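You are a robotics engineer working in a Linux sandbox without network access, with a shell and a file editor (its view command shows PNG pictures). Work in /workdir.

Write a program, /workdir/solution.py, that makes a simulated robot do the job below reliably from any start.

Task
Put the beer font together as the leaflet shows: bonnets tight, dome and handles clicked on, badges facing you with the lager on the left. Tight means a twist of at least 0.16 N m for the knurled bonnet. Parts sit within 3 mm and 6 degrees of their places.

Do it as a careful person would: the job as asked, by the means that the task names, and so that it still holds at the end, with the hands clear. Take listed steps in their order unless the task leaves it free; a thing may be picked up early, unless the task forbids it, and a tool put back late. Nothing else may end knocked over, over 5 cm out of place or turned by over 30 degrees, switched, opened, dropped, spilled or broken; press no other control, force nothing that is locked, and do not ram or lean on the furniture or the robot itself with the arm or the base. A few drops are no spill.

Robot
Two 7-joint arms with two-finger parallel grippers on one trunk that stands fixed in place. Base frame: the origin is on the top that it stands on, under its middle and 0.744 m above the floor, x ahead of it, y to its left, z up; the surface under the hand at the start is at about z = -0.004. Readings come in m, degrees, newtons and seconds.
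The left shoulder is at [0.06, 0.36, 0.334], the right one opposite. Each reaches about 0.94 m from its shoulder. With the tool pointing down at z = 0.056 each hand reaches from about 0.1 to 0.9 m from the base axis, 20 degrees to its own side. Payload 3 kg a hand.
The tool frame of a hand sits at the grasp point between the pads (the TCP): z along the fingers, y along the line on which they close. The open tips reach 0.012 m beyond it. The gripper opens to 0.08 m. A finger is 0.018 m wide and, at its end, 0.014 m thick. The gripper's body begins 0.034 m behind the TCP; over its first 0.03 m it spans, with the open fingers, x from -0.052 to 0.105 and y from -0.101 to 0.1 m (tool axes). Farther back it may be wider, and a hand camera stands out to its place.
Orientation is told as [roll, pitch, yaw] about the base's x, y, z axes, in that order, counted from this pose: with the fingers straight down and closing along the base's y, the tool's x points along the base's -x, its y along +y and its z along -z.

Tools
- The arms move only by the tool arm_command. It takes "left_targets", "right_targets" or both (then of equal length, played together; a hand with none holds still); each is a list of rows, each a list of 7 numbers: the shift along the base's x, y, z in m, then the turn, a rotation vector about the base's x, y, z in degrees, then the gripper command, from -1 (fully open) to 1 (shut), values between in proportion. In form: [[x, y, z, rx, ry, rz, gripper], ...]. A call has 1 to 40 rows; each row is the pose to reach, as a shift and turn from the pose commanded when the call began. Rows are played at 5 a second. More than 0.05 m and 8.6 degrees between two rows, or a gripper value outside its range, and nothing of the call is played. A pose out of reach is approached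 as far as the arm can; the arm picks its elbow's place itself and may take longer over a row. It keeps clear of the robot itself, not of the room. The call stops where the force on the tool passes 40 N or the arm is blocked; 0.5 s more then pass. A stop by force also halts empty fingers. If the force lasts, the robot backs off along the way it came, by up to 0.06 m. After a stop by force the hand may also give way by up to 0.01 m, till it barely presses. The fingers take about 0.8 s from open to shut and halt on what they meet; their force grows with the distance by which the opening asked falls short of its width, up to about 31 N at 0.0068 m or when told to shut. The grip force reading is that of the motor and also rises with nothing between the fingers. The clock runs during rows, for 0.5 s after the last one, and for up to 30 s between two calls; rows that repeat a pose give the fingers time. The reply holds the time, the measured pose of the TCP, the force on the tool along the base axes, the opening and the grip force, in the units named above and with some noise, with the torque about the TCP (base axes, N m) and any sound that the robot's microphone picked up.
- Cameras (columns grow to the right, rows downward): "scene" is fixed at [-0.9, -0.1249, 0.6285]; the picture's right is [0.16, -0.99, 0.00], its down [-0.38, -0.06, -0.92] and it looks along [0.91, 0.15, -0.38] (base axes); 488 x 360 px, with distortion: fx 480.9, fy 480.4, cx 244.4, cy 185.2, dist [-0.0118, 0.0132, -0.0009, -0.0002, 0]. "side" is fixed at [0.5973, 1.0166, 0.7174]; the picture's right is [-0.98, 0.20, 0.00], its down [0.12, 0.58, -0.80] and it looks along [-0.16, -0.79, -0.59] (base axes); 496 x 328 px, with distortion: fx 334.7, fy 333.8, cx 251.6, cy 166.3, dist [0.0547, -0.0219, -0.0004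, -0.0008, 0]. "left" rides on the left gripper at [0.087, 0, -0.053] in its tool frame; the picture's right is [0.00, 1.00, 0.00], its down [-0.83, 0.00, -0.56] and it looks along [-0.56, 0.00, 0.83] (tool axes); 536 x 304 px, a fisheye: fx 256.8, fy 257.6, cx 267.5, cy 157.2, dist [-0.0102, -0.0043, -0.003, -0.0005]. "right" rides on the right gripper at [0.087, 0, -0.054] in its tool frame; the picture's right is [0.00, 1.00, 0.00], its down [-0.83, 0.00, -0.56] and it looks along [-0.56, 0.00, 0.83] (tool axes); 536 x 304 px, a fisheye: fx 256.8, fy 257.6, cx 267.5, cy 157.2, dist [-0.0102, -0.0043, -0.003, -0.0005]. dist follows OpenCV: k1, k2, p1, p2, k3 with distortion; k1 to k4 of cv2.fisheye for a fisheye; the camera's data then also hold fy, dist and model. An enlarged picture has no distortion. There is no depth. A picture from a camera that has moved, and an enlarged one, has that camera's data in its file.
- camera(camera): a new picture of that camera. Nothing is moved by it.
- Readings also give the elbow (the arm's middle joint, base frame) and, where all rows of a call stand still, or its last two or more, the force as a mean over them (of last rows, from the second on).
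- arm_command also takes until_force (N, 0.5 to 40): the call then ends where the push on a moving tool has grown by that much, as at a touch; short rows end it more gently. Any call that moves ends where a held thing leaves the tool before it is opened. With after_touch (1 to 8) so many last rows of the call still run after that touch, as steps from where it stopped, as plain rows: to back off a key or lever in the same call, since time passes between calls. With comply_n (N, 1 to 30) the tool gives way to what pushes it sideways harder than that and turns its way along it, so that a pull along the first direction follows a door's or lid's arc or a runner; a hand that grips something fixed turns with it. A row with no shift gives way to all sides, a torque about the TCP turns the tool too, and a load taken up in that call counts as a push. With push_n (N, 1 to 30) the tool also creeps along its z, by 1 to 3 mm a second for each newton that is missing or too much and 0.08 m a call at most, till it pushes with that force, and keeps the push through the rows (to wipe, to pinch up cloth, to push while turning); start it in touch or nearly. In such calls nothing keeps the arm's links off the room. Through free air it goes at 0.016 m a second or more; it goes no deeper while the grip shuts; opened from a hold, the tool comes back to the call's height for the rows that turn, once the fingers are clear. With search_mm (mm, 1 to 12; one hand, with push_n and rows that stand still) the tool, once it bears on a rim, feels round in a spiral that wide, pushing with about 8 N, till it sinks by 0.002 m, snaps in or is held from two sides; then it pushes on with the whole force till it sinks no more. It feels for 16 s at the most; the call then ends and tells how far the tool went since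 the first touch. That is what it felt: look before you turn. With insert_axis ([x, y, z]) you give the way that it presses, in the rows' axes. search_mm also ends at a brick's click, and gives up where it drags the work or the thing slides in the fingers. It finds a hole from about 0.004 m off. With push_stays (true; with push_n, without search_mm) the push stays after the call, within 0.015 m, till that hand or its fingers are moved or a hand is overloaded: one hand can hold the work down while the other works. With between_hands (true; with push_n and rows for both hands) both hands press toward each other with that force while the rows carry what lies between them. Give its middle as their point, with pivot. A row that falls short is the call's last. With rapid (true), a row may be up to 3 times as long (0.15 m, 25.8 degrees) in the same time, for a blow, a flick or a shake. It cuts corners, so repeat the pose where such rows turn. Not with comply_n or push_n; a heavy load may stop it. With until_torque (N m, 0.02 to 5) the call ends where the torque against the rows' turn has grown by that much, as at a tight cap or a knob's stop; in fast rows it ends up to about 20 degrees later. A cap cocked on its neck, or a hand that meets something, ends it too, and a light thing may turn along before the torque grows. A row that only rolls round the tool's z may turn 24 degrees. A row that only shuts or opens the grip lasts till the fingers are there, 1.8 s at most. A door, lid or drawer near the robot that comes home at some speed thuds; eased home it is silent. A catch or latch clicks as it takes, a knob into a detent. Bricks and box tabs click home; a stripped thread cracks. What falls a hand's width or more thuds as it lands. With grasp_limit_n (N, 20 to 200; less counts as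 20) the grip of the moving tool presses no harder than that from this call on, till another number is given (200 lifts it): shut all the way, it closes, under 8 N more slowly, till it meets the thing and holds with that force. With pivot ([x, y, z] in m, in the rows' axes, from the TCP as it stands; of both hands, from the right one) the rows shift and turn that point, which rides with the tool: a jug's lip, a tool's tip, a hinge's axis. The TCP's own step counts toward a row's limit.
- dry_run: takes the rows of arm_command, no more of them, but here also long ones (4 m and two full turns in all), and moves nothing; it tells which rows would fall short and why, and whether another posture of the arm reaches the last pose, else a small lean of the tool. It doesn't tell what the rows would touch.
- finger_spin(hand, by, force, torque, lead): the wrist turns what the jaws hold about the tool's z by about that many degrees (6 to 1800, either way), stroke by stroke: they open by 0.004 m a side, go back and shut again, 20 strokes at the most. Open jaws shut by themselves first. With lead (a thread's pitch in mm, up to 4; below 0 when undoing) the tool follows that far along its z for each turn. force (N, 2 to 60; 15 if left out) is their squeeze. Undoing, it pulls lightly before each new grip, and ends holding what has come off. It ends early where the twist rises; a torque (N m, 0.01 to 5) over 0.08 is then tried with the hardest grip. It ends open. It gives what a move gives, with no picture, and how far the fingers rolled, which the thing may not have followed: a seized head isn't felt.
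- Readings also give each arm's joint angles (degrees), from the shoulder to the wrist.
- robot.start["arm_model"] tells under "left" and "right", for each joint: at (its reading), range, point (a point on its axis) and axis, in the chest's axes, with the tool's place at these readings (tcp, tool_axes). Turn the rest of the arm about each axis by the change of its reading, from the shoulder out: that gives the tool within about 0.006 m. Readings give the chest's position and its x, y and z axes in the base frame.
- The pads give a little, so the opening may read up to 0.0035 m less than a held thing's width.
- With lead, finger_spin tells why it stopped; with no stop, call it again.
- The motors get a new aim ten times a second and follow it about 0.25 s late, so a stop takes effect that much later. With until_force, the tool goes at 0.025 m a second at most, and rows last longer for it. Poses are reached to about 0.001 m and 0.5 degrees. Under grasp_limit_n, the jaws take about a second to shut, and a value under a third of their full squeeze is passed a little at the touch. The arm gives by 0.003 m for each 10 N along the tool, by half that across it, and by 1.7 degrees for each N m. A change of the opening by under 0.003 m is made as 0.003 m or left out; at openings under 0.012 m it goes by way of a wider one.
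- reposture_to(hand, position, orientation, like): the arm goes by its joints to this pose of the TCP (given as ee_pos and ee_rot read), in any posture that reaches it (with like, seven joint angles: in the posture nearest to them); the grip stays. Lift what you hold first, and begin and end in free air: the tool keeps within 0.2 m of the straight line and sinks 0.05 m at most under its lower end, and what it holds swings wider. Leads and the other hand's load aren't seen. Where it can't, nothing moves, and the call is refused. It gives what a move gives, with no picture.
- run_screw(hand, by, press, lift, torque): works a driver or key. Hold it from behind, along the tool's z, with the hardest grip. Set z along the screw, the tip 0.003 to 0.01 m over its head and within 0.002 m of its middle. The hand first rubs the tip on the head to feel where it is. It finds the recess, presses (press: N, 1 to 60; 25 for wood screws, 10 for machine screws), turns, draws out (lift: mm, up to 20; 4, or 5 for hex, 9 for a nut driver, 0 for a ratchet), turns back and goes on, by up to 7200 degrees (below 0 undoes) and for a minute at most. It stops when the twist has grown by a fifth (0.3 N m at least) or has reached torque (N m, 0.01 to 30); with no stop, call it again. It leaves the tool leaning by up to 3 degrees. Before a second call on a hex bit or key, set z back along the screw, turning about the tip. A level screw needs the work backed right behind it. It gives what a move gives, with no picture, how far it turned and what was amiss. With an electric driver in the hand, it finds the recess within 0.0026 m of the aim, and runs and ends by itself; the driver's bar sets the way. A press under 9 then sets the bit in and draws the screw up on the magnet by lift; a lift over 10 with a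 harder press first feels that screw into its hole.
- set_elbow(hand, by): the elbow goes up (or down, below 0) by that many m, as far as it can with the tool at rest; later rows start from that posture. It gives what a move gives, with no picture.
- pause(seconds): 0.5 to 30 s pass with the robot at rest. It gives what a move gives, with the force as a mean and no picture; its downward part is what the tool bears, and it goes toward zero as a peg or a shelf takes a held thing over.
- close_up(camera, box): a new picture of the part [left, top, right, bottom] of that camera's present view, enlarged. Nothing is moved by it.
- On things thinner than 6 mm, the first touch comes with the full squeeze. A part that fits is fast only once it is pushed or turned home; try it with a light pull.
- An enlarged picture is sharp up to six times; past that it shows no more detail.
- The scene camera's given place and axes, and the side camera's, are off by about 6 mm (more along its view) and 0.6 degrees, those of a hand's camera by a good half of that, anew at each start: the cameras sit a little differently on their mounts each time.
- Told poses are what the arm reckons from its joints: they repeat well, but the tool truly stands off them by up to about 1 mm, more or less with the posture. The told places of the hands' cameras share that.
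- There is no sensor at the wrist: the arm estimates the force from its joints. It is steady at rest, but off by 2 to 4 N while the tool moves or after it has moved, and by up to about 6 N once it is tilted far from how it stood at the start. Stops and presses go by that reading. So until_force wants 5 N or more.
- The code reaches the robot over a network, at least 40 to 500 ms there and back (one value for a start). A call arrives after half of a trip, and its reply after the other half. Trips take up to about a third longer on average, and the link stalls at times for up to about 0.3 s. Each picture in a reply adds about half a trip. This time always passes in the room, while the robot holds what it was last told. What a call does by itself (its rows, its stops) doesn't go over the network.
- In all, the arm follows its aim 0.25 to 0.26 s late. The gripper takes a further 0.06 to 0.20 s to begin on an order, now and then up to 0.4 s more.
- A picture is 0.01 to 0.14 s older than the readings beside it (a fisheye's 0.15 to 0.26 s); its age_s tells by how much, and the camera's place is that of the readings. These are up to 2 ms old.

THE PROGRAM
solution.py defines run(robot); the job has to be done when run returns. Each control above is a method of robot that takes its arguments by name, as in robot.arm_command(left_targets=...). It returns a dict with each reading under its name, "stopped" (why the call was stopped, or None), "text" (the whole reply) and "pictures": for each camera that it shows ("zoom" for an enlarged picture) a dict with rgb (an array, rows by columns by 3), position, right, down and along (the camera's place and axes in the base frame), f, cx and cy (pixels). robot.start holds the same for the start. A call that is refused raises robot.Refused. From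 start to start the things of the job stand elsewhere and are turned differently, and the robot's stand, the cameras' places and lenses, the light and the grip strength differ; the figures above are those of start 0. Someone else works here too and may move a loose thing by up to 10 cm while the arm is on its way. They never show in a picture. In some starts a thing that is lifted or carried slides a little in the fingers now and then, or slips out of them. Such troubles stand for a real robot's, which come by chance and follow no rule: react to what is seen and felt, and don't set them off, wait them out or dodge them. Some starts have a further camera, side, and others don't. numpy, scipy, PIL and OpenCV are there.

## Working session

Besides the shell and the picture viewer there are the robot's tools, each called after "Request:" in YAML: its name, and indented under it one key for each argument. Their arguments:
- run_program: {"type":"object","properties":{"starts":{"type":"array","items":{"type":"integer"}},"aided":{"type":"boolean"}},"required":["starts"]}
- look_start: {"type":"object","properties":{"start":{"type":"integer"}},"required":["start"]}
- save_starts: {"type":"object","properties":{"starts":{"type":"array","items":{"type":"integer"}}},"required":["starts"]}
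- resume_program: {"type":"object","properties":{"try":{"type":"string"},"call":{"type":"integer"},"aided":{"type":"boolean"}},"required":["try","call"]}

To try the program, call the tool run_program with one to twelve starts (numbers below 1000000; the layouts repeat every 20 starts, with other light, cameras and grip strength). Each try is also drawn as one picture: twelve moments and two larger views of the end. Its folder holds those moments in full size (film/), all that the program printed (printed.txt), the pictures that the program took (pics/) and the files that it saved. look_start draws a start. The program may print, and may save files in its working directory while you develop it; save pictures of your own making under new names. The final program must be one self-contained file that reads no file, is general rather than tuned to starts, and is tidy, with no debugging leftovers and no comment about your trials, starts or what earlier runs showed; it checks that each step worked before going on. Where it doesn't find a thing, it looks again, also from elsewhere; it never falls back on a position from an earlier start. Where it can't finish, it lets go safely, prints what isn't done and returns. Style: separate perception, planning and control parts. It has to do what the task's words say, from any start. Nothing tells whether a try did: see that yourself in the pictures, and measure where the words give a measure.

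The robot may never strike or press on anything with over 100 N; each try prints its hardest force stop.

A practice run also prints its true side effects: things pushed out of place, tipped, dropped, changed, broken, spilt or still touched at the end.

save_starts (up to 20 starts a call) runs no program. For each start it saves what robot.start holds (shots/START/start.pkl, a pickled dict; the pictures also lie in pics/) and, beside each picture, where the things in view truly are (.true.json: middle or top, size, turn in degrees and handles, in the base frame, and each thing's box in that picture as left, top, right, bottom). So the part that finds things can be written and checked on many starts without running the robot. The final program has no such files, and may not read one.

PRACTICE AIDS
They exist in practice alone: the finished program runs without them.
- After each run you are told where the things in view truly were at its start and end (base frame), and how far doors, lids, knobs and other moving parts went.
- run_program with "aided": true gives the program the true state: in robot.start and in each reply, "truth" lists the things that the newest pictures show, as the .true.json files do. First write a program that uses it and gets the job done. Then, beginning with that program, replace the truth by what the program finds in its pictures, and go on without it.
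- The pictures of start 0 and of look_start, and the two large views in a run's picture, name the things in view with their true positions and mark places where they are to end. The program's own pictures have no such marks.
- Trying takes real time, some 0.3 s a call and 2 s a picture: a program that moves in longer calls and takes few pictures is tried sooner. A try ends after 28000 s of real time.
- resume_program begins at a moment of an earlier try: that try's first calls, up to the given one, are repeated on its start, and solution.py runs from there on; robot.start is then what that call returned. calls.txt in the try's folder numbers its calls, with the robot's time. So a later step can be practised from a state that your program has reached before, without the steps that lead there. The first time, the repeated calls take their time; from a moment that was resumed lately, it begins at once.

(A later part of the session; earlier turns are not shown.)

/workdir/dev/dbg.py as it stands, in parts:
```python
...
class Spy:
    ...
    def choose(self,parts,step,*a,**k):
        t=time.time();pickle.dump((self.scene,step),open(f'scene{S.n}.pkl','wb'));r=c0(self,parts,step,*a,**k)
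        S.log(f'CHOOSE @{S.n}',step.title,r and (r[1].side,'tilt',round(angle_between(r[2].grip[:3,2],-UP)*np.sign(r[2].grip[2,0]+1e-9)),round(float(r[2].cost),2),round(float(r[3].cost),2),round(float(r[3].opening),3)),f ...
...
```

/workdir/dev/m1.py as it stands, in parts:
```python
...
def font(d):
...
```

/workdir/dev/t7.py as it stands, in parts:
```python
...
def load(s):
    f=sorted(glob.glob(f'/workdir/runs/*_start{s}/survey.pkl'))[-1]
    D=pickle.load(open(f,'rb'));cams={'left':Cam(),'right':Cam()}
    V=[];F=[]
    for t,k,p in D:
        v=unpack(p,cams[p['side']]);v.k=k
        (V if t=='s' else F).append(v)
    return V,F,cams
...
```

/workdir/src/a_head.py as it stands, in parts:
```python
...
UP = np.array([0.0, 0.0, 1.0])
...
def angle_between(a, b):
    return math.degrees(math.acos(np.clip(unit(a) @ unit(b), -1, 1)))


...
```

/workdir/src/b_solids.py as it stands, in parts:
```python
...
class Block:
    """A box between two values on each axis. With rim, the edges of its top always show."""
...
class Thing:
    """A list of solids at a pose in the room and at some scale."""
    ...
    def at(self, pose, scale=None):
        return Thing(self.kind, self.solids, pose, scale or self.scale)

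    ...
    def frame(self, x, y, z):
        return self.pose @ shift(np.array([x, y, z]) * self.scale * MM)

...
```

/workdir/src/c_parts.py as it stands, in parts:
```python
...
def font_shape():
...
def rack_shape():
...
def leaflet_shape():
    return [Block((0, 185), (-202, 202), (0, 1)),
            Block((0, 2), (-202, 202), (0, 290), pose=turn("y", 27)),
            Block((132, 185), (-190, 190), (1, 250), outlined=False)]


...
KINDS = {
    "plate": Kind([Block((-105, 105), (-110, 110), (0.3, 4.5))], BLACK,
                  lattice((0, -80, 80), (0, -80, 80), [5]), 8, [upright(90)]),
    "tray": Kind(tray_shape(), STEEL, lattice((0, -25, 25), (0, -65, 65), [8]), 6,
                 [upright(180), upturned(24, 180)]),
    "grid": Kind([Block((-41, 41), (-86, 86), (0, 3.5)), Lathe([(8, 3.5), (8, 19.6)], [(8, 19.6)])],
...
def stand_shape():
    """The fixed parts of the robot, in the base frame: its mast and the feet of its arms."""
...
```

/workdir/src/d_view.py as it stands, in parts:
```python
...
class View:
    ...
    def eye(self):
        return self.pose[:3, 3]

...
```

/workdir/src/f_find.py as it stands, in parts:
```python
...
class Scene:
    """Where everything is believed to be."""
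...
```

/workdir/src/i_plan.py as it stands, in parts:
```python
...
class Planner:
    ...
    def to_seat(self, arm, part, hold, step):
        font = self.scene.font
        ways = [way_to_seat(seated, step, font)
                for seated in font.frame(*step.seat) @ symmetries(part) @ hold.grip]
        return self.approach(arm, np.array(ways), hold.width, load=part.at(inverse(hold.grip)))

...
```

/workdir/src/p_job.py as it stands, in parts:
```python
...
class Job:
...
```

```bash
cd /workdir/dev && cat > t11.py <<'EOF'
from t7 import *
import time,sys
class Rb:
    def __init__(s,n): s.start=pickle.load(open(f'../shots/{n}/start.pkl','rb'))
def scene(s):
    pose,sc,_=pickle.load(open(f'cal{s}.pkl','rb'));L=pickle.load(open(f'sc{s}.pkl','rb'))
    S=Scene.__new__(Scene);S.font=Thing('font',font_shape(),pose,sc);S.stand=Thing("stand", stand_shape(), np.eye(4))
    S.beyond=Thing("beyond", [Block((330, 900), (-900, 900), (0, 270))], pose)
    S.rack=Thing('rack',rack_shape(),*L[0][1:]);S.leaflets=[Thing('leaflet',leaflet_shape(),*L[1][1:])]
    S.loose=[Thing(k,KINDS[k].solids,p,c) for k,p,c in L[2:]];S.fitted=[];return S
if __name__=='__main__':
  for s in map(int,sys.argv[1:]):
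    J=Job(Rb(s));S=J.scene=J.planner.scene=scene(s);print(s,end=': ')
    for a in J.arms: a.parked=True
    for st in J.steps:
        t=time.time();ps=[p for p in S.loose if p.kind==st.kind]
        if not ps: continue
        c=J.planner.choose(ps,st)
        if c:
            p,a,h,g=c;pl=J.planner.to_seat(a,p,h,st)
            print(f'{st.kind[:4]} {a.side[0]} t{angle_between(h.grip[:3,2],-UP)*np.sign(h.grip[2,0]+1e-9):.0f} {g.cost:.1f}+{pl.cost:.1f} {time.time()-t:.0f}s',end='; ')
        else: p=ps[0];print(st.kind,'NONE',f'{time.time()-t:.0f}s',end='; ')
        S.loose.remove(p);S.fitted.append(p.at(S.font.frame(*st.seat)))
    print()
EOF
(timeout 550 python3 -u t11.py 0 1 2 3 4 > /tmp/a.txt 2>&1 &  timeout 550 python3 -u t11.py 5 6 7 8 9 10 > /tmp/b.txt 2>&1; wait); cat /tmp/a.txt /tmp/b.txt | sed 's/ [0-3]s//g' | tail -24
```

```text
0: tray NONE; grid NONE 11s; seal NONE 4s; pist r t0 0.1+0.1; bonn r t0 0.3+0.5; seal NONE; pist l t0 0.1+0.4; bonn r t-10 0.5+0.3; dome l t0 0.1+0.2; lage r t15 0.2+0.2; cider badge NONE; hand l t75 0.1+0.1 4s; handle NONE; 
1: tray NONE; grid l t32 1.5+0.3 17s; seal NONE; pist l t0 0.4+0.1; bonn l t0 0.1+0.6; seal NONE; pist l t-15 0.6+0.1; bonn l t0 0.9+0.6; dome r t-10 0.5+0.2; lage l t0 0.6+0.2; cide l t-15 0.4+0.2; hand r t75 0.1+0.1; handle NONE; 
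2: tray NONE; grid l t-10 1.5+0.8 16s; seal NONE; pist r t0 0.1+0.1; bonn l t0 0.1+1.7; seal NONE; pist r t0 0.5+0.1; bonn l t-10 0.1+0.6; dome l t0 0.1+0.2; lage l t15 0.3+0.3; cide l t15 0.4+0.2; hand r t75 0.3+0.1 4s; handle NONE; 
3: tray l t0 0.2+2.8; grid l t-18 0.3+1.1 17s; seal NONE; pist r t0 0.1+0.1; bonn l t-10 0.7+0.5; seal NONE; pist r t0 0.1+0.1; bonn l t20 0.2+0.3; dome l t-10 0.2+0.2; lage r t0 0.1+0.2; cide l t0 0.1+0.2; hand r t75 0.4+0.1; hand l t-45 0.3+0.1; 
4: tray NONE; grid l t32 1.6+3.1 13s; seal r t0 0.3+1.8; pist l t15 0.2+0.1; bonn l t0 0.1+0.3; seal r t0 0.4+1.8; pist r t-15 0.6+0.1; bonn l t10 1.1+0.2; dome l t0 0.1+0.2; lage l t0 0.3+0.2; cide l t0 0.3+0.2; hand r t75 0.7+0.1 4s; handle NONE; 
5: tray NONE; grid r t40 0.7+1.0 14s; seal NONE 4s; pist r t-75 1.2+0.4 5s; bonn l t0 0.1+0.5; seal NONE; pist l t90 1.6+1.0; bonn r t20 0.8+0.2; dome l t0 0.2+0.2; lage r t15 0.3+0.2; cide r t0 0.3+0.2; hand r t75 0.1+0.1; hand r t-90 0.2+0.3; 
6: tray NONE; grid NONE 10s; seal NONE 4s; pist r t0 0.7+0.1; bonn l t0 0.2+1.2 4s; seal NONE; pist r t15 0.1+0.1; bonn r t0 0.3+1.1; dome l t0 0.1+0.2; lage r t15 0.4+0.2; cider badge NONE; hand l t-75 0.2+0.1 4s; handle NONE; 
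7: tray NONE; grid NONE 10s; seal NONE; pist l t-15 0.1+0.2; bonn l t10 0.1+0.7 4s; seal NONE; piston NONE; bonn l t-10 0.2+0.5; dome l t-10 0.2+0.2; lager badge NONE; cider badge NONE; hand r t60 0.1+0.1 4s; handle NONE; 
8: tray NONE; grid r t40 1.1+0.8 10s; seal l t0 0.2+1.8; pist r t0 0.1+0.1; bonn l t0 0.1+0.3; seal l t0 0.7+1.8; pist r t0 0.2+0.1; bonn r t0 0.1+0.3; dome r t0 0.3+0.2; lage l t0 0.4+0.2; cide r t15 0.2+0.2; hand r t90 0.3+0.1 4s; hand r t60 0.3+0.3; 
9: tray NONE; grid l t32 0.5+0.4 11s; seal l t0 0.1+1.8; pist r t0 0.4+0.1; bonn l t0 0.1+0.3; seal r t0 0.1+1.8; pist r t15 0.1+0.1; bonn l t0 0.7+0.3; dome r t0 0.1+0.2; lage l t0 0.4+0.2; cide l t0 0.6+0.2; hand r t0 0.1+0.1; hand r t-60 0.2+0.3; 
10: tray NONE; grid l t32 0.8+0.2 14s; seal NONE; pist r t0 0.1+0.1; bonn l t0 0.2+1.0; seal NONE; piston NONE; bonnet NONE; dome l t-10 1.1+0.2; lage r t0 0.3+0.2; cide l t0 0.4+0.2; hand l t75 0.5+0.1; handle NONE; 
```

```bash
cd /workdir; wc -l src/*.py dev/*.py; cat src/a_head.py src/b_solids.py
```

```text
    96 src/a_head.py
   210 src/b_solids.py
   151 src/c_parts.py
   166 src/d_view.py
   144 src/e_fit.py
   206 src/f_find.py
   100 src/g_kin.py
   179 src/h_space.py
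   196 src/i_plan.py
   145 src/m_control.py
   176 src/p_job.py
    56 dev/base.py
    12 dev/cv.py
    85 dev/dbg.py
    15 dev/e1.py
    17 dev/e2.py
    37 dev/e3.py
    53 dev/e4.py
    19 dev/e5.py
    33 dev/lib.py
    69 dev/m1.py
    24 dev/m2.py
    32 dev/m3.py
    23 dev/m4.py
    17 dev/m5.py
    12 dev/mont.py
    11 dev/st.py
    21 dev/t10.py
    24 dev/t11.py
     6 dev/t2.py
    33 dev/t3.py
    22 dev/t4.py
    17 dev/t5.py
    13 dev/t6.py
    30 dev/t7.py
     6 dev/t8.py
    20 dev/t9.py
    19 dev/tab.py
  2495 total
"""Assembles the beer font in the order of its leaflet.

The file has five parts: geometry, shapes, perception, planning and control, then the job.
Lengths are in metres and angles in degrees, but for the shapes, which are drawn in millimetres.
"""
import itertools
import math
from typing import NamedTuple

import cv2
import numpy as np
from scipy.linalg import block_diag
from scipy.sparse.csgraph import dijkstra
from scipy.spatial.distance import cdist
from scipy.spatial.transform import Rotation

MM = 0.001
UP = np.array([0.0, 0.0, 1.0])
DOWNWARD = np.diag([-1.0, 1, -1, 1])


# ======================================================================================
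# Geometry
# ======================================================================================

def shift(x, y=None, z=None):
    """A pure translation, as a 4 x 4 pose."""
    pose = np.eye(4)
    pose[:3, 3] = x if y is None else (x, y, z)
    return pose


def turn(axis, degrees):
    """A pure rotation about a named or given axis, as a 4 x 4 pose."""
    if isinstance(axis, str):
        axis = np.eye(3)["xyz".index(axis)]
    pose = np.eye(4)
    pose[:3, :3] = cv2.Rodrigues(unit(np.asarray(axis, float)) * math.radians(degrees))[0]
    return pose


def inverse(pose):
    result = np.eye(4)
    result[:3, :3] = pose[:3, :3].T
    result[:3, 3] = -pose[:3, :3].T @ pose[:3, 3]
    return result


def apply(pose, points):
    return np.asarray(points, float) @ pose[:3, :3].T + pose[:3, 3]


def length(vectors):
    return np.linalg.norm(vectors, axis=-1)


def unit(vectors):
    return vectors / np.maximum(length(vectors), 1e-12)[..., None]


def nudged(pose, step):
    """The pose shifted by step[:3] and turned about its own origin by step[3:6] (radians)."""
    result = pose.copy()
    result[:3, :3] = cv2.Rodrigues(np.array(step[3:6], float))[0] @ pose[:3, :3]
    result[:3, 3] += step[:3]
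    return result


def difference(start, end):
    """The step for which nudged(start, step) is end."""
    spin = Rotation.from_matrix(end[:3, :3] @ start[:3, :3].T).as_rotvec()
    return np.concatenate([end[:3, 3] - start[:3, 3], spin])


def angle_between(a, b):
    return math.degrees(math.acos(np.clip(unit(a) @ unit(b), -1, 1)))


def heading(vector):
    return math.degrees(math.atan2(vector[1], vector[0]))


def wrapped(degrees):
    return (degrees + 180) % 360 - 180


def lattice(*axes):
    """Every combination of the given values, one to a row."""
    return np.stack(np.meshgrid(*axes, indexing="ij"), -1).reshape(-1, len(axes)).astype(float)


def span(reach, step):
    """Evenly spaced values from -reach to reach, zero among them."""
    count = int(round(reach / step))
    return np.arange(-count, count + 1) * step


# ======================================================================================
# Shapes
# ======================================================================================

def line_points(a, b, spacing):
    """Points along a straight edge, with the edge's direction at each."""
    count = int(round(length(b - a) / spacing))
    points = a + ((np.arange(count) + 0.5) / max(count, 1))[:, None] * (b - a)
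    return points, np.tile(unit(b - a), (count, 1))


class Lathe:
    """A body of revolution about z, from (radius, height) pairs. Rings are visible creases."""

    def __init__(self, profile, rings=(), pose=None, outlined=True):
        self.profile = np.array(profile, float)
        self.rings = rings
        self.pose = np.eye(4) if pose is None else pose
        self.into = inverse(self.pose)
        self.outlined = outlined
        self.cones = [(*a, *b) for a, b in zip(self.profile, self.profile[1:]) if b[1] > a[1]]

    @staticmethod
    def circle(radius, height, spacing):
        angles = np.linspace(0, 2 * math.pi, max(12, int(2 * math.pi * radius / spacing)), False)
        outward = np.stack([np.cos(angles), np.sin(angles), 0 * angles], 1)
        return outward * radius + height * UP, np.cross(UP, outward), outward

    def edges(self, eye, spacing):
        """Yields the points and directions of the edges that may show from the eye."""
        for radius, height in self.rings:
            yield self.circle(radius, height, spacing)[:2]
        if not self.outlined:
            return
        closed = np.vstack([[0, self.profile[0, 1]], self.profile, [0, self.profile[-1, 1]]])
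        for before, corner, after in zip(closed, closed[1:], closed[2:]):
            if corner[0] > 0 and tuple(corner) not in self.rings:
                points, along, outward = self.circle(*corner, spacing)
                faces = [((outward * side[1] - UP * side[0]) * (eye - points)).sum(1) > 0
                         for side in (corner - before, after - corner)]
                yield points[faces[0] != faces[1]], along[faces[0] != faces[1]]
        for r0, z0, r1, z1 in self.cones:
            cosine = (r0 + (r1 - r0) * (eye[2] - z0) / (z1 - z0)) / max(length(eye[:2]), 1e-6)
            for sign in (-1, 1) if abs(cosine) < 1 else ():
                angle = math.atan2(eye[1], eye[0]) + sign * math.acos(cosine)
                outward = np.array([math.cos(angle), math.sin(angle), 0])
                yield line_points(outward * r0 + UP * z0, outward * r1 + UP * z1, spacing)

    def hides(self, points, eye, skin):
        """Which points have this body, grown by skin, between them and the eye."""
        hidden = np.zeros(len(points), bool)
        ray = eye - points
        rise = np.where(np.abs(ray[:, 2]) < 1e-9, 1e-9, ray[:, 2])
        for r0, z0, r1, z1 in self.cones:
            ends = (np.array([[z0 - skin], [z1 + skin]]) - points[:, 2]) / rise
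            first, last = np.maximum(ends.min(0), 0), np.minimum(ends.max(0), 1)
            slope = (r1 - r0) / (z1 - z0)
            radius, growth = r0 + skin + slope * (points[:, 2] - z0), slope * rise
            a = (ray[:, :2] ** 2).sum(1) - growth ** 2
            b = (ray[:, :2] * points[:, :2]).sum(1) - radius * growth
            c = (points[:, :2] ** 2).sum(1) - radius ** 2
            for t in (first, last, np.clip(-b / np.maximum(a, 1e-9), first, last)):
                hidden |= (first < last) & (a * t * t + 2 * b * t + c < 0)
        return hidden

    def distance(self, points):
        radius, height = length(points[:, :2]), points[:, 2]
        nearest = np.full(len(points), np.inf)
        for r0, z0, r1, z1 in self.cones:
            level = np.clip(height, z0, z1)
            aside = np.maximum(radius - r0 - (r1 - r0) * (level - z0) / (z1 - z0), 0)
            nearest = np.minimum(nearest, np.hypot(aside, height - level))
        return nearest

    def corners(self):
        radius = self.profile[:, 0].max()
        return lattice((-radius, radius), (-radius, radius), self.profile[[0, -1], 1])

    def surface(self, spacing):
        levels = [np.linspace((r0, z0), (r1, z1), int((z1 - z0) / spacing) + 2)
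                  for r0, z0, r1, z1 in self.cones]
        return np.vstack([self.circle(*level, spacing)[0]
                          for level in np.unique(np.vstack(levels), axis=0)])


class Block:
    """A box between two values on each axis. With rim, the edges of its top always show."""

    def __init__(self, xs, ys, zs, rim=False, pose=None, outlined=True):
        self.bounds = np.sort(np.array([xs, ys, zs], float), 1).T
        self.rim = rim
        self.pose = np.eye(4) if pose is None else pose
        self.into = inverse(self.pose)
        self.outlined = outlined

    def edges(self, eye, spacing):
        facing = np.array([eye < self.bounds[0], eye > self.bounds[1]])
        for (along, u, v), i, j in itertools.product(((0, 1, 2), (1, 0, 2), (2, 0, 1)),
                                                     (0, 1), (0, 1)):
            on_rim = self.rim and along != 2 and j == 1
            if on_rim or (self.outlined and facing[i, u] != facing[j, v]):
                ends = self.bounds.copy()
                ends[:, u], ends[:, v] = self.bounds[i, u], self.bounds[j, v]
                yield line_points(ends[0], ends[1], spacing)

    def hides(self, points, eye, skin):
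        ray = eye - points
        grown = self.bounds + np.array([[-skin], [skin]])
        ends = (grown[:, None] - points) / np.where(np.abs(ray) < 1e-9, 1e-9, ray)
        return np.maximum(ends.min(0).max(1), 0) < np.minimum(ends.max(0).min(1), 1)

    def distance(self, points):
        return length(points - np.clip(points, *self.bounds))

    def corners(self):
        return lattice(*self.bounds.T)

    def surface(self, spacing):
        points = lattice(*(np.linspace(a, b, int((b - a) / spacing) + 2) for a, b in self.bounds.T))
        return points[(points[:, None] == self.bounds).any((1, 2))]


class Lines:
    """Straight edges that show on a body, each given by its two ends. They take up no room."""

    def __init__(self, ends):
        self.ends = np.array(ends, float)
        self.pose = self.into = np.eye(4)

    def edges(self, eye, spacing):
        return [line_points(a, b, spacing) for a, b in self.ends]

    def hides(self, points, eye, skin):
        return np.zeros(len(points), bool)

    def distance(self, points):
        return np.full(len(points), np.inf)

    def corners(self):
        return self.ends.reshape(-1, 3)

    def surface(self, spacing):
        return self.corners()


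class Thing:
    """A list of solids at a pose in the room and at some scale."""

    def __init__(self, kind, solids, pose, scale=1.0):
        self.kind, self.solids, self.pose, self.scale = kind, solids, pose, scale

    @property
    def origin(self):
        return self.pose[:3, 3]

    @property
    def axis(self):
        return self.pose[:3, 2]

    def at(self, pose, scale=None):
        return Thing(self.kind, self.solids, pose, scale or self.scale)

    def point(self, *drawn):
        """Where points of the drawing lie in the room."""
        drawn = np.array(drawn[0] if len(drawn) == 1 else drawn, float)
        return apply(self.pose, drawn * self.scale * MM)

    def frame(self, x, y, z):
        return self.pose @ shift(np.array([x, y, z]) * self.scale * MM)

    def drawn(self, points):
        """Where points of the room lie in the drawing."""
        return apply(inverse(self.pose), points) / (self.scale * MM)

    def corners(self):
        return self.point(np.vstack([apply(s.pose, s.corners()) for s in self.solids]))

    def surface(self, spacing):
        return self.point(np.vstack([apply(s.pose, s.surface(spacing / MM)) for s in self.solids]))

    def ball(self):
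        """The middle and radius of a ball that holds the thing."""
        corners = self.corners()
        middle = (corners.min(0) + corners.max(0)) / 2
        return middle, length(corners - middle).max()

    def distance(self, points):
        drawn = self.drawn(points)
        return np.min([s.distance(apply(s.into, drawn)) for s in self.solids],
                      0) * self.scale * MM

    def hides(self, points, eye, skin=-0.1):
        drawn, eye = self.drawn(points), self.drawn(eye)
        return np.any([s.hides(apply(s.into, drawn), apply(s.into, eye), skin)
                       for s in self.solids], 0)

    def outline(self, eye, spacing, others=()):
        """The points and directions of the edges that show from the eye."""
        points, along = [np.zeros((0, 3))], [np.zeros((0, 3))]
        for solid in self.solids:
            for edge in solid.edges(apply(solid.into, self.drawn(eye)), spacing / MM):
                points.append(self.point(apply(solid.pose, edge[0])))
                along.append(edge[1] @ (self.pose @ solid.pose)[:3, :3].T)
        points, along = np.vstack(points), np.vstack(along)
        hidden = self.hides(points, eye)
        for other in others:
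            hidden |= other.hides(points, eye, skin=0.5)
        return points[~hidden], along[~hidden]
```

```bash
cd /workdir; cat src/c_parts.py
```

```text
# The font stands on the origin of its drawing. Its taps point along -x, and +y is on the left.
SIDES = {"left": 1, "right": -1}
PLATE_TOP, RACK_TOP, COLUMN_TOP, SLOT_TOP, TAP_TOP = 5.0, 9.5, 234.0, 222.0, 211.7
TRAY_X, TAP_X, TAP_Y = -105.0, -75.0, 62.0


def tap_shape(pose=None):
    return Lathe([(5.5, 138), (8.4, 180), (14, 180), (14, 201.4), (12, 201.4), (12, TAP_TOP)],
                 [(12, TAP_TOP), (9.9, TAP_TOP), (14, 201.4)], pose)


def font_shape():
    solids = [Block((-165, 45), (-110, 110), (0.3, 4.5)),
              Block((TRAY_X - 49, TRAY_X + 49), (-94, 94), (4.5, 11), outlined=False),
              Lathe([(36, 5), (36, 10), (25, 18), (25, COLUMN_TOP)],
                    [(25, COLUMN_TOP), (21.9, COLUMN_TOP)]),
              Lathe([(17, -100), (19, -98), (19, 98), (17, 100)],
                    pose=shift(0, 0, 190) @ turn("x", 90))]
    for side in SIDES.values():
        solids += [Block((-7.6, 7.6), (side * 32.4, side * 91.6), (205, SLOT_TOP)),
                   tap_shape(shift(TAP_X, side * TAP_Y, 0)),
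                   Lathe([(8, TAP_X), (8, 0)], pose=shift(0, side * TAP_Y, 190) @ turn("y", 90))]
        solids += [Lathe([(3.5, 5), (3.5, 6.4)], [(3.5, 6.4)], shift(x, side * 95, 0), False)
                   for x in (-35, 30)]
    return solids


def rack_shape():
    solids = [Block((-60, 60), (-115, 115), (0, RACK_TOP), rim=True)]
    solids += [Block((-42, -28), (y - 29, y + 29), (RACK_TOP, 22), outlined=False)
               for y in (-50, 50)]
    solids += [Lathe([(r, RACK_TOP), (r, 17)], [(r, 17), (r - 3.7, 17)], shift(35, y, 0))
               for r, y in ((15.8, 85), (15.8, 30), (13.2, -30), (13.2, -85))]
    return solids


def leaflet_shape():
    return [Block((0, 185), (-202, 202), (0, 1)),
            Block((0, 2), (-202, 202), (0, 290), pose=turn("y", 27)),
            Block((132, 185), (-190, 190), (1, 250), outlined=False)]


def tray_shape():
    corners = np.array([(45.3, 90.5), (-45.3, 90.5), (-45.3, -90.5), (45.3, -90.5)])
    solids = [Block((-45, 45), (-90, 90), (0, 2), outlined=False),
              Lines([[(*a, 23.8), (*b, 23.8)] for a, b in zip(corners, np.roll(corners, 1, 0))])]
    for side in (1, -1):
        solids += [Block((side * 42.3, side * 45), (-90, 90), (0, 24), outlined=False),
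                   Block((-45, 45), (side * 87.3, side * 90), (0, 24), outlined=False)]
    return solids


class Kind:
    """What is known of a kind of thing.

    Its colour is a range each of redness, yellowness and brightness, and shows at the probes.
    It is sought in steps of grain. Each rest is a way to lie on a level top, with the turn about
    the vertical after which it looks the same; the usual rests come first.
    """

    def __init__(self, solids, colour, probes, grain, rests, usual=1):
        self.solids, self.colour, self.probes = solids, colour, np.array(probes, float)
        self.grain, self.rests, self.usual = grain * MM, rests, usual


def upright(period=0):
    return np.eye(4), period


def lying(radius, middle, tilt=90):
    return shift(0, 0, radius) @ turn("y", tilt) @ shift(0, 0, -middle), 180


def upturned(height, period=0):
    return shift(0, 0, height) @ turn("y", 180), period


BLACK = ((-0.25, 0.3), (-0.3, 0.3), (0, 0.55))
HOLE = ((-0.5, 1.0), (-0.5, 1.0), (0, 0.42))
PAPER = ((-0.1, 0.1), (-0.1, 0.1), (0.6, 9))
WHITE = ((-0.15, 0.19), (-0.15, 0.21), (0.68, 9))
STEEL = ((-0.2, 0.17), (-0.2, 0.3), (0.4, 9))
RED = ((0.68, 9), (-0.6, 0.6), (0.4, 9))
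COPPER = ((0.38, 1.1), (0.05, 1.7), (0.4, 9))
YELLOW = ((0.1, 0.7), (0.55, 9), (0.7, 9))
GREEN = ((-9, -0.03), (0.2, 9), (0.25, 9))
BADGE = [Block((-4, 4), (-25.9, 25.9), (0, 57.8), rim=True)]

KINDS = {
    "plate": Kind([Block((-105, 105), (-110, 110), (0.3, 4.5))], BLACK,
                  lattice((0, -80, 80), (0, -80, 80), [5]), 8, [upright(90)]),
    "tray": Kind(tray_shape(), STEEL, lattice((0, -25, 25), (0, -65, 65), [8]), 6,
                 [upright(180), upturned(24, 180)]),
    "grid": Kind([Block((-41, 41), (-86, 86), (0, 3.5)), Lathe([(8, 3.5), (8, 19.6)], [(8, 19.6)])],
                 BLACK, lattice((0, -30, 30), (0, -75, 75), [3]), 6, [upright(180)]),
    "seal": Kind([Lathe([(7.7, 0), (7.7, 9)], [(7.7, 9), (3.8, 9)])], RED,
                 lattice((4, -4), (4, -4), [9]), 1.6, [upright(), lying(7.7, 4.5)]),
    "piston": Kind([Lathe([(8, 0), (8, 15), (6, 15), (6, 48), (5.3, 50)], [(5.3, 50), (8, 15)])],
                   WHITE, lattice([0], [0], (25, 5, 14, 36, 46)), 2.6,
                   [upright(), lying(7.4, 25, 93.5), upturned(50)], 2),
    "bonnet": Kind([Lathe([(17, 0), (17, 14.7)], [(17, 14.7), (6.8, 14.7)])], HOLE,
                   lattice((0, -2.5, 2.5), (0, -2.5, 2.5), [14]), 2.2,
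                   [upright(), upturned(14.7), lying(17, 7.4)]),
    "dome": Kind([Lathe([(20.5, 0), (20.5, 8.3), (26, 8.3), (26, 19.2), (20, 23), (11, 26.5),
                         (0, 28)], [(26, 19.2)])], COPPER,
                 lattice((0, -12, 12), (0, -12, 12), [20]), 3, [upright(), upturned(28)]),
    "lager badge": Kind(BADGE, YELLOW, lattice([0], (0, -20, 20), (50, 25)), 3,
                        [upright(180), lying(4, 29)]),
    "cider badge": Kind(BADGE, GREEN, lattice([0], (0, -20, 20), (50, 25)), 3,
                        [upright(180), lying(4, 29)]),
    "handle": Kind([Lathe([(10.45, 0), (10.45, 18), (12.7, 65.4), (7.8, 71.8)])], BLACK,
                   lattice([0], [0], (36, 6, 20, 52, 65)), 2.8,
                   [lying(12.4, 36, 87), upright(), upturned(72)], 2),
}

# The hand is drawn in the tool frame.
HAND_BODY = [Block((-23, 23), (-101, 101), (-65, -34)), Block((-32, 32), (-101, 101), (-145, -65)),
             Block((-52, -23), (-18, 18), (-92, -50)), Block((72, 112), (-16, 16), (-98, -48)),
             Block((32, 72), (-8, 8), (-112, -75))]
PAD_MIDDLE, PAD_HALF = 3.2, 8.8


def finger_shape(opening):
    half = opening / MM / 2
    return [Block((-x, x), (side * (half + inner), side * (half + outer)), zs)
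            for side in (1, -1)
            for x, inner, outer, zs in ((PAD_HALF, 0, 14, (-5.6, 12)), (10, 6, 20, (-16, -5.6)),
                                        (10.5, 11, 27, (-34, -16)))]


def pad_edges(opening):
    """The edges of the finger pads that the hand's own camera sees."""
    ends = np.array([[(8.8, 9.1, -5), (8.8, 9.1, 8.5)], [(8.8, 0, -5.4), (8.8, 9, -5.4)],
                     [(8.8, 0, 9.9), (8.8, 8, 9.9)], [(-8, 8.1, -5.4), (8, 8.1, -5.4)],
                     [(-8.8, 0, -5.4), (-8.8, 7, -5.4)]]) + [0, opening / MM / 2, 0]
    return [Lines(ends), Lines(ends * [1, -1, 1])]


def stand_shape():
    """The fixed parts of the robot, in the base frame: its mast and the feet of its arms."""
    solids = [Lathe([(58, -12), (58, 60), (45, 60), (45, 95)], pose=shift(-15, 0, 0)),
              Block((-140, 62), (-32, 32), (88, 120)),
              Lathe([(27, 0), (27, 900)], pose=shift(-24, 0, 100) @ turn("y", -11))]
    for side in SIDES.values():
        foot = shift(60, side * 360, 0)
        solids += [Block((-150, 97), (-93, 93), (-12, 1), pose=foot),
                   Block((-155, -20), (-92, 92), (0, 75), pose=foot),
                   Lathe([(82, 0), (74, 50), (60, 140), (58, 215)], pose=foot)]
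    return solids
```

```bash
cd /workdir; cat src/g_kin.py src/h_space.py
```

```text
# ======================================================================================
# Planning
# ======================================================================================

# For each link: offset along x, offset along z and twist, and balls (x, y, z, radius) that hold it.
LINKS = [
    ((0, 0, 0), [(0, -75, 0, 57), (0, -30, 0, 60), (0, -25, -60, 58), (0, 0, -120, 60)]),
    ((0, 0, -90), [(0, 0, 30, 60), (0, 0, 75, 57), (0, -60, 25, 58), (0, -120, 0, 60),
                   (0, -170, 0, 58)]),
    ((0, 316, 90), [(0, 0, -100, 58), (20, 10, -55, 55), (82, 60, 0, 54), (82, 20, 0, 54)]),
    ((82.5, 0, 90), [(0, 0, 20, 54), (0, 0, 60, 54), (-82, 100, 0, 58), (-60, 55, 10, 55)]),
    ((-82.5, 384, -90), [(0, 0, -220, 58), (0, 35, -175, 50), (0, 70, -125, 36), (0, 85, -70, 36),
                         (0, 82, 0, 50), (0, 35, 0, 52)]),
    ((0, 0, 90), [(0, 0, 5, 52), (45, 5, 0, 52), (88, 35, 0, 50), (88, -10, 0, 50)]),
    ((88, 0, 90), [(0, 0, 70, 48)]),
]
JOINT_SIGNS = np.array([1, 1, 1, -1, 1, -1, 1])
JOINT_ZEROS = np.array([0, 0, 0, 0, 0, 180, 45])
JOINT_LEVERS = np.array([0.6, 0.6, 0.5, 0.5, 0.3, 0.3, 0.15])
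FLANGE_TO_TOOL = shift(0, 0, 0.207) @ turn("z", 135)
PARKED = np.array([-80.0, -12, 0, 112, 0, 80, 0])


class Kinematics:
    """Postures of one arm, many at a time. The left arm is the mirror image of the right one."""

    def __init__(self, side, start):
        model = start["arm_model"][side]
        self.limits = np.array(model["range"], float).T + [[3], [-3]]
        self.shoulder = np.add(start["chest position"], model["point"][0])
        self.mirror = np.diag([1.0, -SIDES[side], 1, 1])
        self.base = shift(self.shoulder) @ self.mirror
        self.offsets = [turn("x", twist) @ shift(x * MM, 0, z * MM) for (x, z, twist), _ in LINKS]
        self.link_balls = [np.array(balls) * MM for _, balls in LINKS]
        self.radii = np.concatenate(self.link_balls)[:, 3]
        self.ball_link = np.repeat(np.arange(7), [len(balls) for balls in self.link_balls])

    def frames(self, postures):
        """The pose of each link and, last, that of the tool."""
        angles = np.radians(np.atleast_2d(postures) * JOINT_SIGNS + JOINT_ZEROS)
        frames, spin = [self.base], np.tile(np.eye(4), (len(angles), 1, 1))
        for offset, angle in zip(self.offsets, angles.T):
            spin[:, 0, 0] = spin[:, 1, 1] = np.cos(angle)
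            spin[:, 1, 0], spin[:, 0, 1] = np.sin(angle), -np.sin(angle)
            frames.append(frames[-1] @ offset @ spin)
        return np.stack([*frames[1:], frames[-1] @ FLANGE_TO_TOOL @ self.mirror], 1)

    def tool(self, postures):
        return self.frames(postures)[:, -1]

    def balls(self, frames):
        return np.concatenate([carried(frames[:, link], balls[:, :3])
                               for link, balls in enumerate(self.link_balls)], 1)

    def solve(self, poses, seeds, rounds=30):
        """The postures near the seeds that reach the poses, and which of them truly do."""
        postures, solved = np.clip(seeds, *self.limits), np.zeros(len(poses), bool)
        for _ in range(rounds):
            busy = np.flatnonzero(~solved)
            if not len(busy):
                break
            frames = self.frames(postures[busy])
            tool, goal = frames[:, -1], poses[busy]
            spin = Rotation.from_matrix(goal[:, :3, :3] @ tool[:, :3, :3].swapaxes(1, 2))
            error = np.hstack([goal[:, :3, 3] - tool[:, :3, 3], 0.25 * spin.as_rotvec()])
            axes = frames[:, :7, :3, 2] * (JOINT_SIGNS * self.mirror[1, 1])[:, None]
            levers = tool[:, None, :3, 3] - frames[:, :7, :3, 3]
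            effect = np.concatenate([np.cross(axes, levers), 0.25 * axes], 2)
            damping = (1e-5 + 0.1 * (error ** 2).sum(1))[:, None, None] * np.eye(6)
            for _ in range(2):
                pull = np.linalg.solve(effect.swapaxes(1, 2) @ effect + damping, error[..., None])
                wanted = postures[busy] + np.degrees(effect @ pull)[..., 0]
                allowed = np.clip(wanted, *self.limits)
                effect[(allowed != wanted) & (allowed == postures[busy])] = 0
            postures[busy] = allowed
            solved[busy] = length(error) < 3e-4
        return postures, solved

    def seeds(self, poses, lean):
        """Postures that point at the poses, the elbow leaning aside by about that angle."""
        local = np.linalg.inv(self.base) @ poses
        wrist = local[:, :3, 3] - 0.2 * local[:, :3, 2]
        postures = np.tile([-lean, 25 if lean else 0, lean, 135, -lean / 2, 55, 0], (len(poses), 1))
        postures[:, 0] += np.degrees(np.arctan2(wrist[:, 1], wrist[:, 0]))
        rest = self.tool(postures)[:, :3, :3].swapaxes(1, 2) @ poses[:, :3, :3]
        roll = np.degrees(np.arctan2(rest[:, 1, 0] - rest[:, 0, 1], rest[:, 0, 0] + rest[:, 1, 1]))
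        middle = self.limits[:, 6].mean()
        postures[:, 6] = middle + wrapped(roll - middle)
        return postures

    def slack(self, postures):
        """How far the joint nearest to its end is from it."""
        return np.minimum(postures - self.limits[0], self.limits[1] - postures).min(-1)


def carried(poses, points):
    """The points as carried by each of the poses."""
    return points @ poses[:, :3, :3].swapaxes(1, 2) + poses[:, None, :3, 3]


class Balls:
    """An obstacle made of balls."""

    def __init__(self, middles, radii):
        self.middles, self.radii = middles, radii

    def corners(self):
        return np.vstack([self.middles - self.radii[:, None], self.middles + self.radii[:, None]])

    def distance(self, points):
        return (cdist(points, self.middles) - self.radii).min(1)


class Space:
    """What one arm must keep clear of, with its fingers so far open and perhaps with a load."""

    AMPLE = 0.04
    FROM_ITSELF = 0.012

    def __init__(self, kinematics, obstacles, table, opening, load=None):
        self.kinematics, self.table = kinematics, table
        self.obstacles = [(o, o.corners().min(0), o.corners().max(0)) for o in obstacles]
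        self.fine = self.tool_points(opening, load, 0.005, 0.014)
        self.coarse = self.tool_points(opening, load, 0.015, 0.03)

    @staticmethod
    def tool_points(opening, load, small, large):
        """Points all over the hand and its load, each with the room that it needs."""
        groups = [(Thing("fingers", finger_shape(opening), np.eye(4)).surface(small), 0.0),
                  (Thing("hand", HAND_BODY, np.eye(4)).surface(large), 0.002)]
        if load is not None:
            groups.append((load.surface(2 * small), 0.0))
        return (np.vstack([points for points, _ in groups]),
                np.concatenate([np.full(len(points), room) for points, room in groups]))

    def gap(self, points, radii):
        """The least gap of each row of balls to the obstacles, up to AMPLE."""
        gaps = np.full(len(points), self.AMPLE)
        reach = radii.max() + self.AMPLE
        lows, highs = points.min(1) - reach, points.max(1) + reach
        for obstacle, low, high in self.obstacles:
            rows = np.flatnonzero(((lows < high) & (highs > low)).all(1))
            near = points[rows]
            row, column = np.nonzero(((near > low - reach) & (near < high + reach)).all(2))
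            if len(row):
                depth = obstacle.distance(near[row, column]) - radii[column]
                np.minimum.at(gaps, rows[row], depth)
        return gaps

    def tool_gap(self, poses, fine=True):
        points, room = self.fine if fine else self.coarse
        points = carried(poses, points)
        above = (points[..., 2] - room).min(1) - self.table
        if fine:
            above[above > 0] = self.AMPLE
        return np.minimum(self.gap(points, room), above)

    def arm_gap(self, postures):
        kinematics = self.kinematics
        frames = kinematics.frames(postures)
        balls, radii, link = kinematics.balls(frames), kinematics.radii, kinematics.ball_link
        free, room = balls[:, link >= 2], radii[link >= 2] + 0.008
        gaps = np.minimum(self.gap(free, room), (free[..., 2] - room).min(1) - self.table)
        outer = np.concatenate([balls[:, link >= 4], carried(frames[:, -1], self.coarse[0])], 1)
        room = np.concatenate([radii[link >= 4], self.coarse[1]]) + self.FROM_ITSELF
        for index in np.flatnonzero(link < 2):
            apart = length(outer - balls[:, index, None]) - room - radii[index]
            gaps = np.minimum(gaps, apart.min(1))
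        return gaps

    def whole_gap(self, postures):
        return np.minimum(self.arm_gap(postures),
                          self.tool_gap(self.kinematics.tool(postures), fine=False))

    def reach(self, paths, leans=(0, 35, -35, 75, -75), also=None):
        """The best postures along each path of tool poses, and their cost (inf if there are none).

        Postures are sought for the first pose of a path and followed from there.
        """
        kinematics = self.kinematics
        best = np.zeros((*paths.shape[:2], 7))
        costs = np.full(len(paths), np.inf)
        starts = [kinematics.seeds(paths[:, 0], lean) for lean in leans] if len(paths) else []
        if also is not None:
            starts.append(np.tile(also, (len(paths), 1)))
        for seeds in starts:
            rows = np.flatnonzero(costs > 0.3)
            postures, cost = seeds[rows, None], np.zeros(len(rows))
            for step in range(paths.shape[1]):
                found, good = kinematics.solve(paths[rows, step], postures[:, -1])
                if step:
                    good &= np.abs(found - postures[:, -1]).max(1) < 28
                postures = np.concatenate([postures, found[:, None]], 1)[good]
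                rows, cost = rows[good], cost[good]
                if not len(rows):
                    break
                cost = np.maximum(cost, self.awkwardness(postures[:, -1]))
            better = cost < costs[rows]
            if better.any():
                best[rows[better]], costs[rows[better]] = postures[better, 1:], cost[better]
        return best, costs

    def awkwardness(self, postures):
        """Grows near obstacles, near the joints' ends and with a low or stretched elbow."""
        gap = self.arm_gap(postures)
        elbow = self.kinematics.frames(postures)[:, 3, 2, 3]
        cost = (1.5 * (1 - gap / self.AMPLE) ** 2
                + np.clip(1 - self.kinematics.slack(postures) / 12, 0, 1) ** 2
                + 3 * np.maximum(0.55 - elbow, 0)
                + np.clip(1 - (postures[:, 3] - 27) / 30, 0, 2) ** 2)
        return np.where(gap > 0, cost, np.inf)

    def route(self, start, goal, avoid=()):
        """Postures that lead from start to goal in straight moves of the joints, or None."""
        kinematics = self.kinematics
        ends = np.array([start, goal])
        end_points = kinematics.tool(ends)[:, :3, 3]
        end_gaps = np.minimum(self.whole_gap(ends) - 0.002, 0.008)

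        def clear(postures):
            away = cdist(kinematics.tool(postures)[:, :3, 3], end_points)
            return self.whole_gap(postures) > np.minimum((end_gaps + 0.12 * away).min(1), 0.025)

        def passable(a, b):
            if any(np.abs(np.concatenate([a, b]) - move).max() < 3 for move in avoid):
                return False
            postures = np.linspace(a, b, int(length((b - a) * JOINT_LEVERS) / 0.8) + 3)
            track = kinematics.tool(postures)[:, :3, 3]
            if (track[:, 2].min() < track[[0, -1], 2].min() - 0.035
                    or length(track - np.linspace(track[0], track[-1], len(track))).max() > 0.16):
                return False
            return clear(postures[1::6]).all() and clear(postures).all()

        if passable(start, goal):
            return [goal]
        random = np.random.default_rng(len(avoid))
        nodes, known = ends, {(0, 1): False}
        for spread in (0, 12, 25, 40):
            extra = self.raised(np.linspace(start, goal, 5))
            if spread:
                extra = np.vstack([nodes, extra])
                extra = extra[random.integers(len(extra), size=90)]
                extra = np.clip(extra + random.normal(0, spread, extra.shape), *kinematics.limits)
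            nodes = np.vstack([nodes, extra[clear(extra)]])
            weights = cdist(nodes * JOINT_LEVERS, nodes * JOINT_LEVERS) + 8
            for _ in range(150):
                for (i, j), good in known.items():
                    if not good:
                        weights[i, j] = weights[j, i] = np.inf
                before = dijkstra(weights, indices=1, return_predecessors=True)[1]
                if before[0] < 0:
                    break
                chain = [0]
                while chain[-1] != 1:
                    chain.append(before[chain[-1]])
                for pair in zip(chain, chain[1:]):
                    if pair not in known:
                        known[pair] = passable(*nodes[list(pair)])
                    if not known[pair]:
                        break
                else:
                    return list(nodes[chain[1:]])
        return None

    def raised(self, postures):
        """The postures, and others like them with the tool higher or farther from the shoulder."""
        kinematics, found = self.kinematics, [postures[1:-1]]
        tools = kinematics.tool(postures)
        outward = unit((tools[:, :3, 3] - kinematics.shoulder) * [1, 1, 0])
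        for rise, out in ((0.06, 0), (0.14, 0), (0.25, 0), (0.36, 0), (0.05, 0.08), (0.3, 0.1),
                          (0.05, -0.08), (0.3, -0.08)):
            poses = tools.copy()
            poses[:, :3, 3] += outward * out
            poses[:, 2, 3] = np.minimum(poses[:, 2, 3] + rise, 0.5)
            solutions, good = kinematics.solve(poses, postures)
            found.append(solutions[good])
        return np.vstack(found)
```

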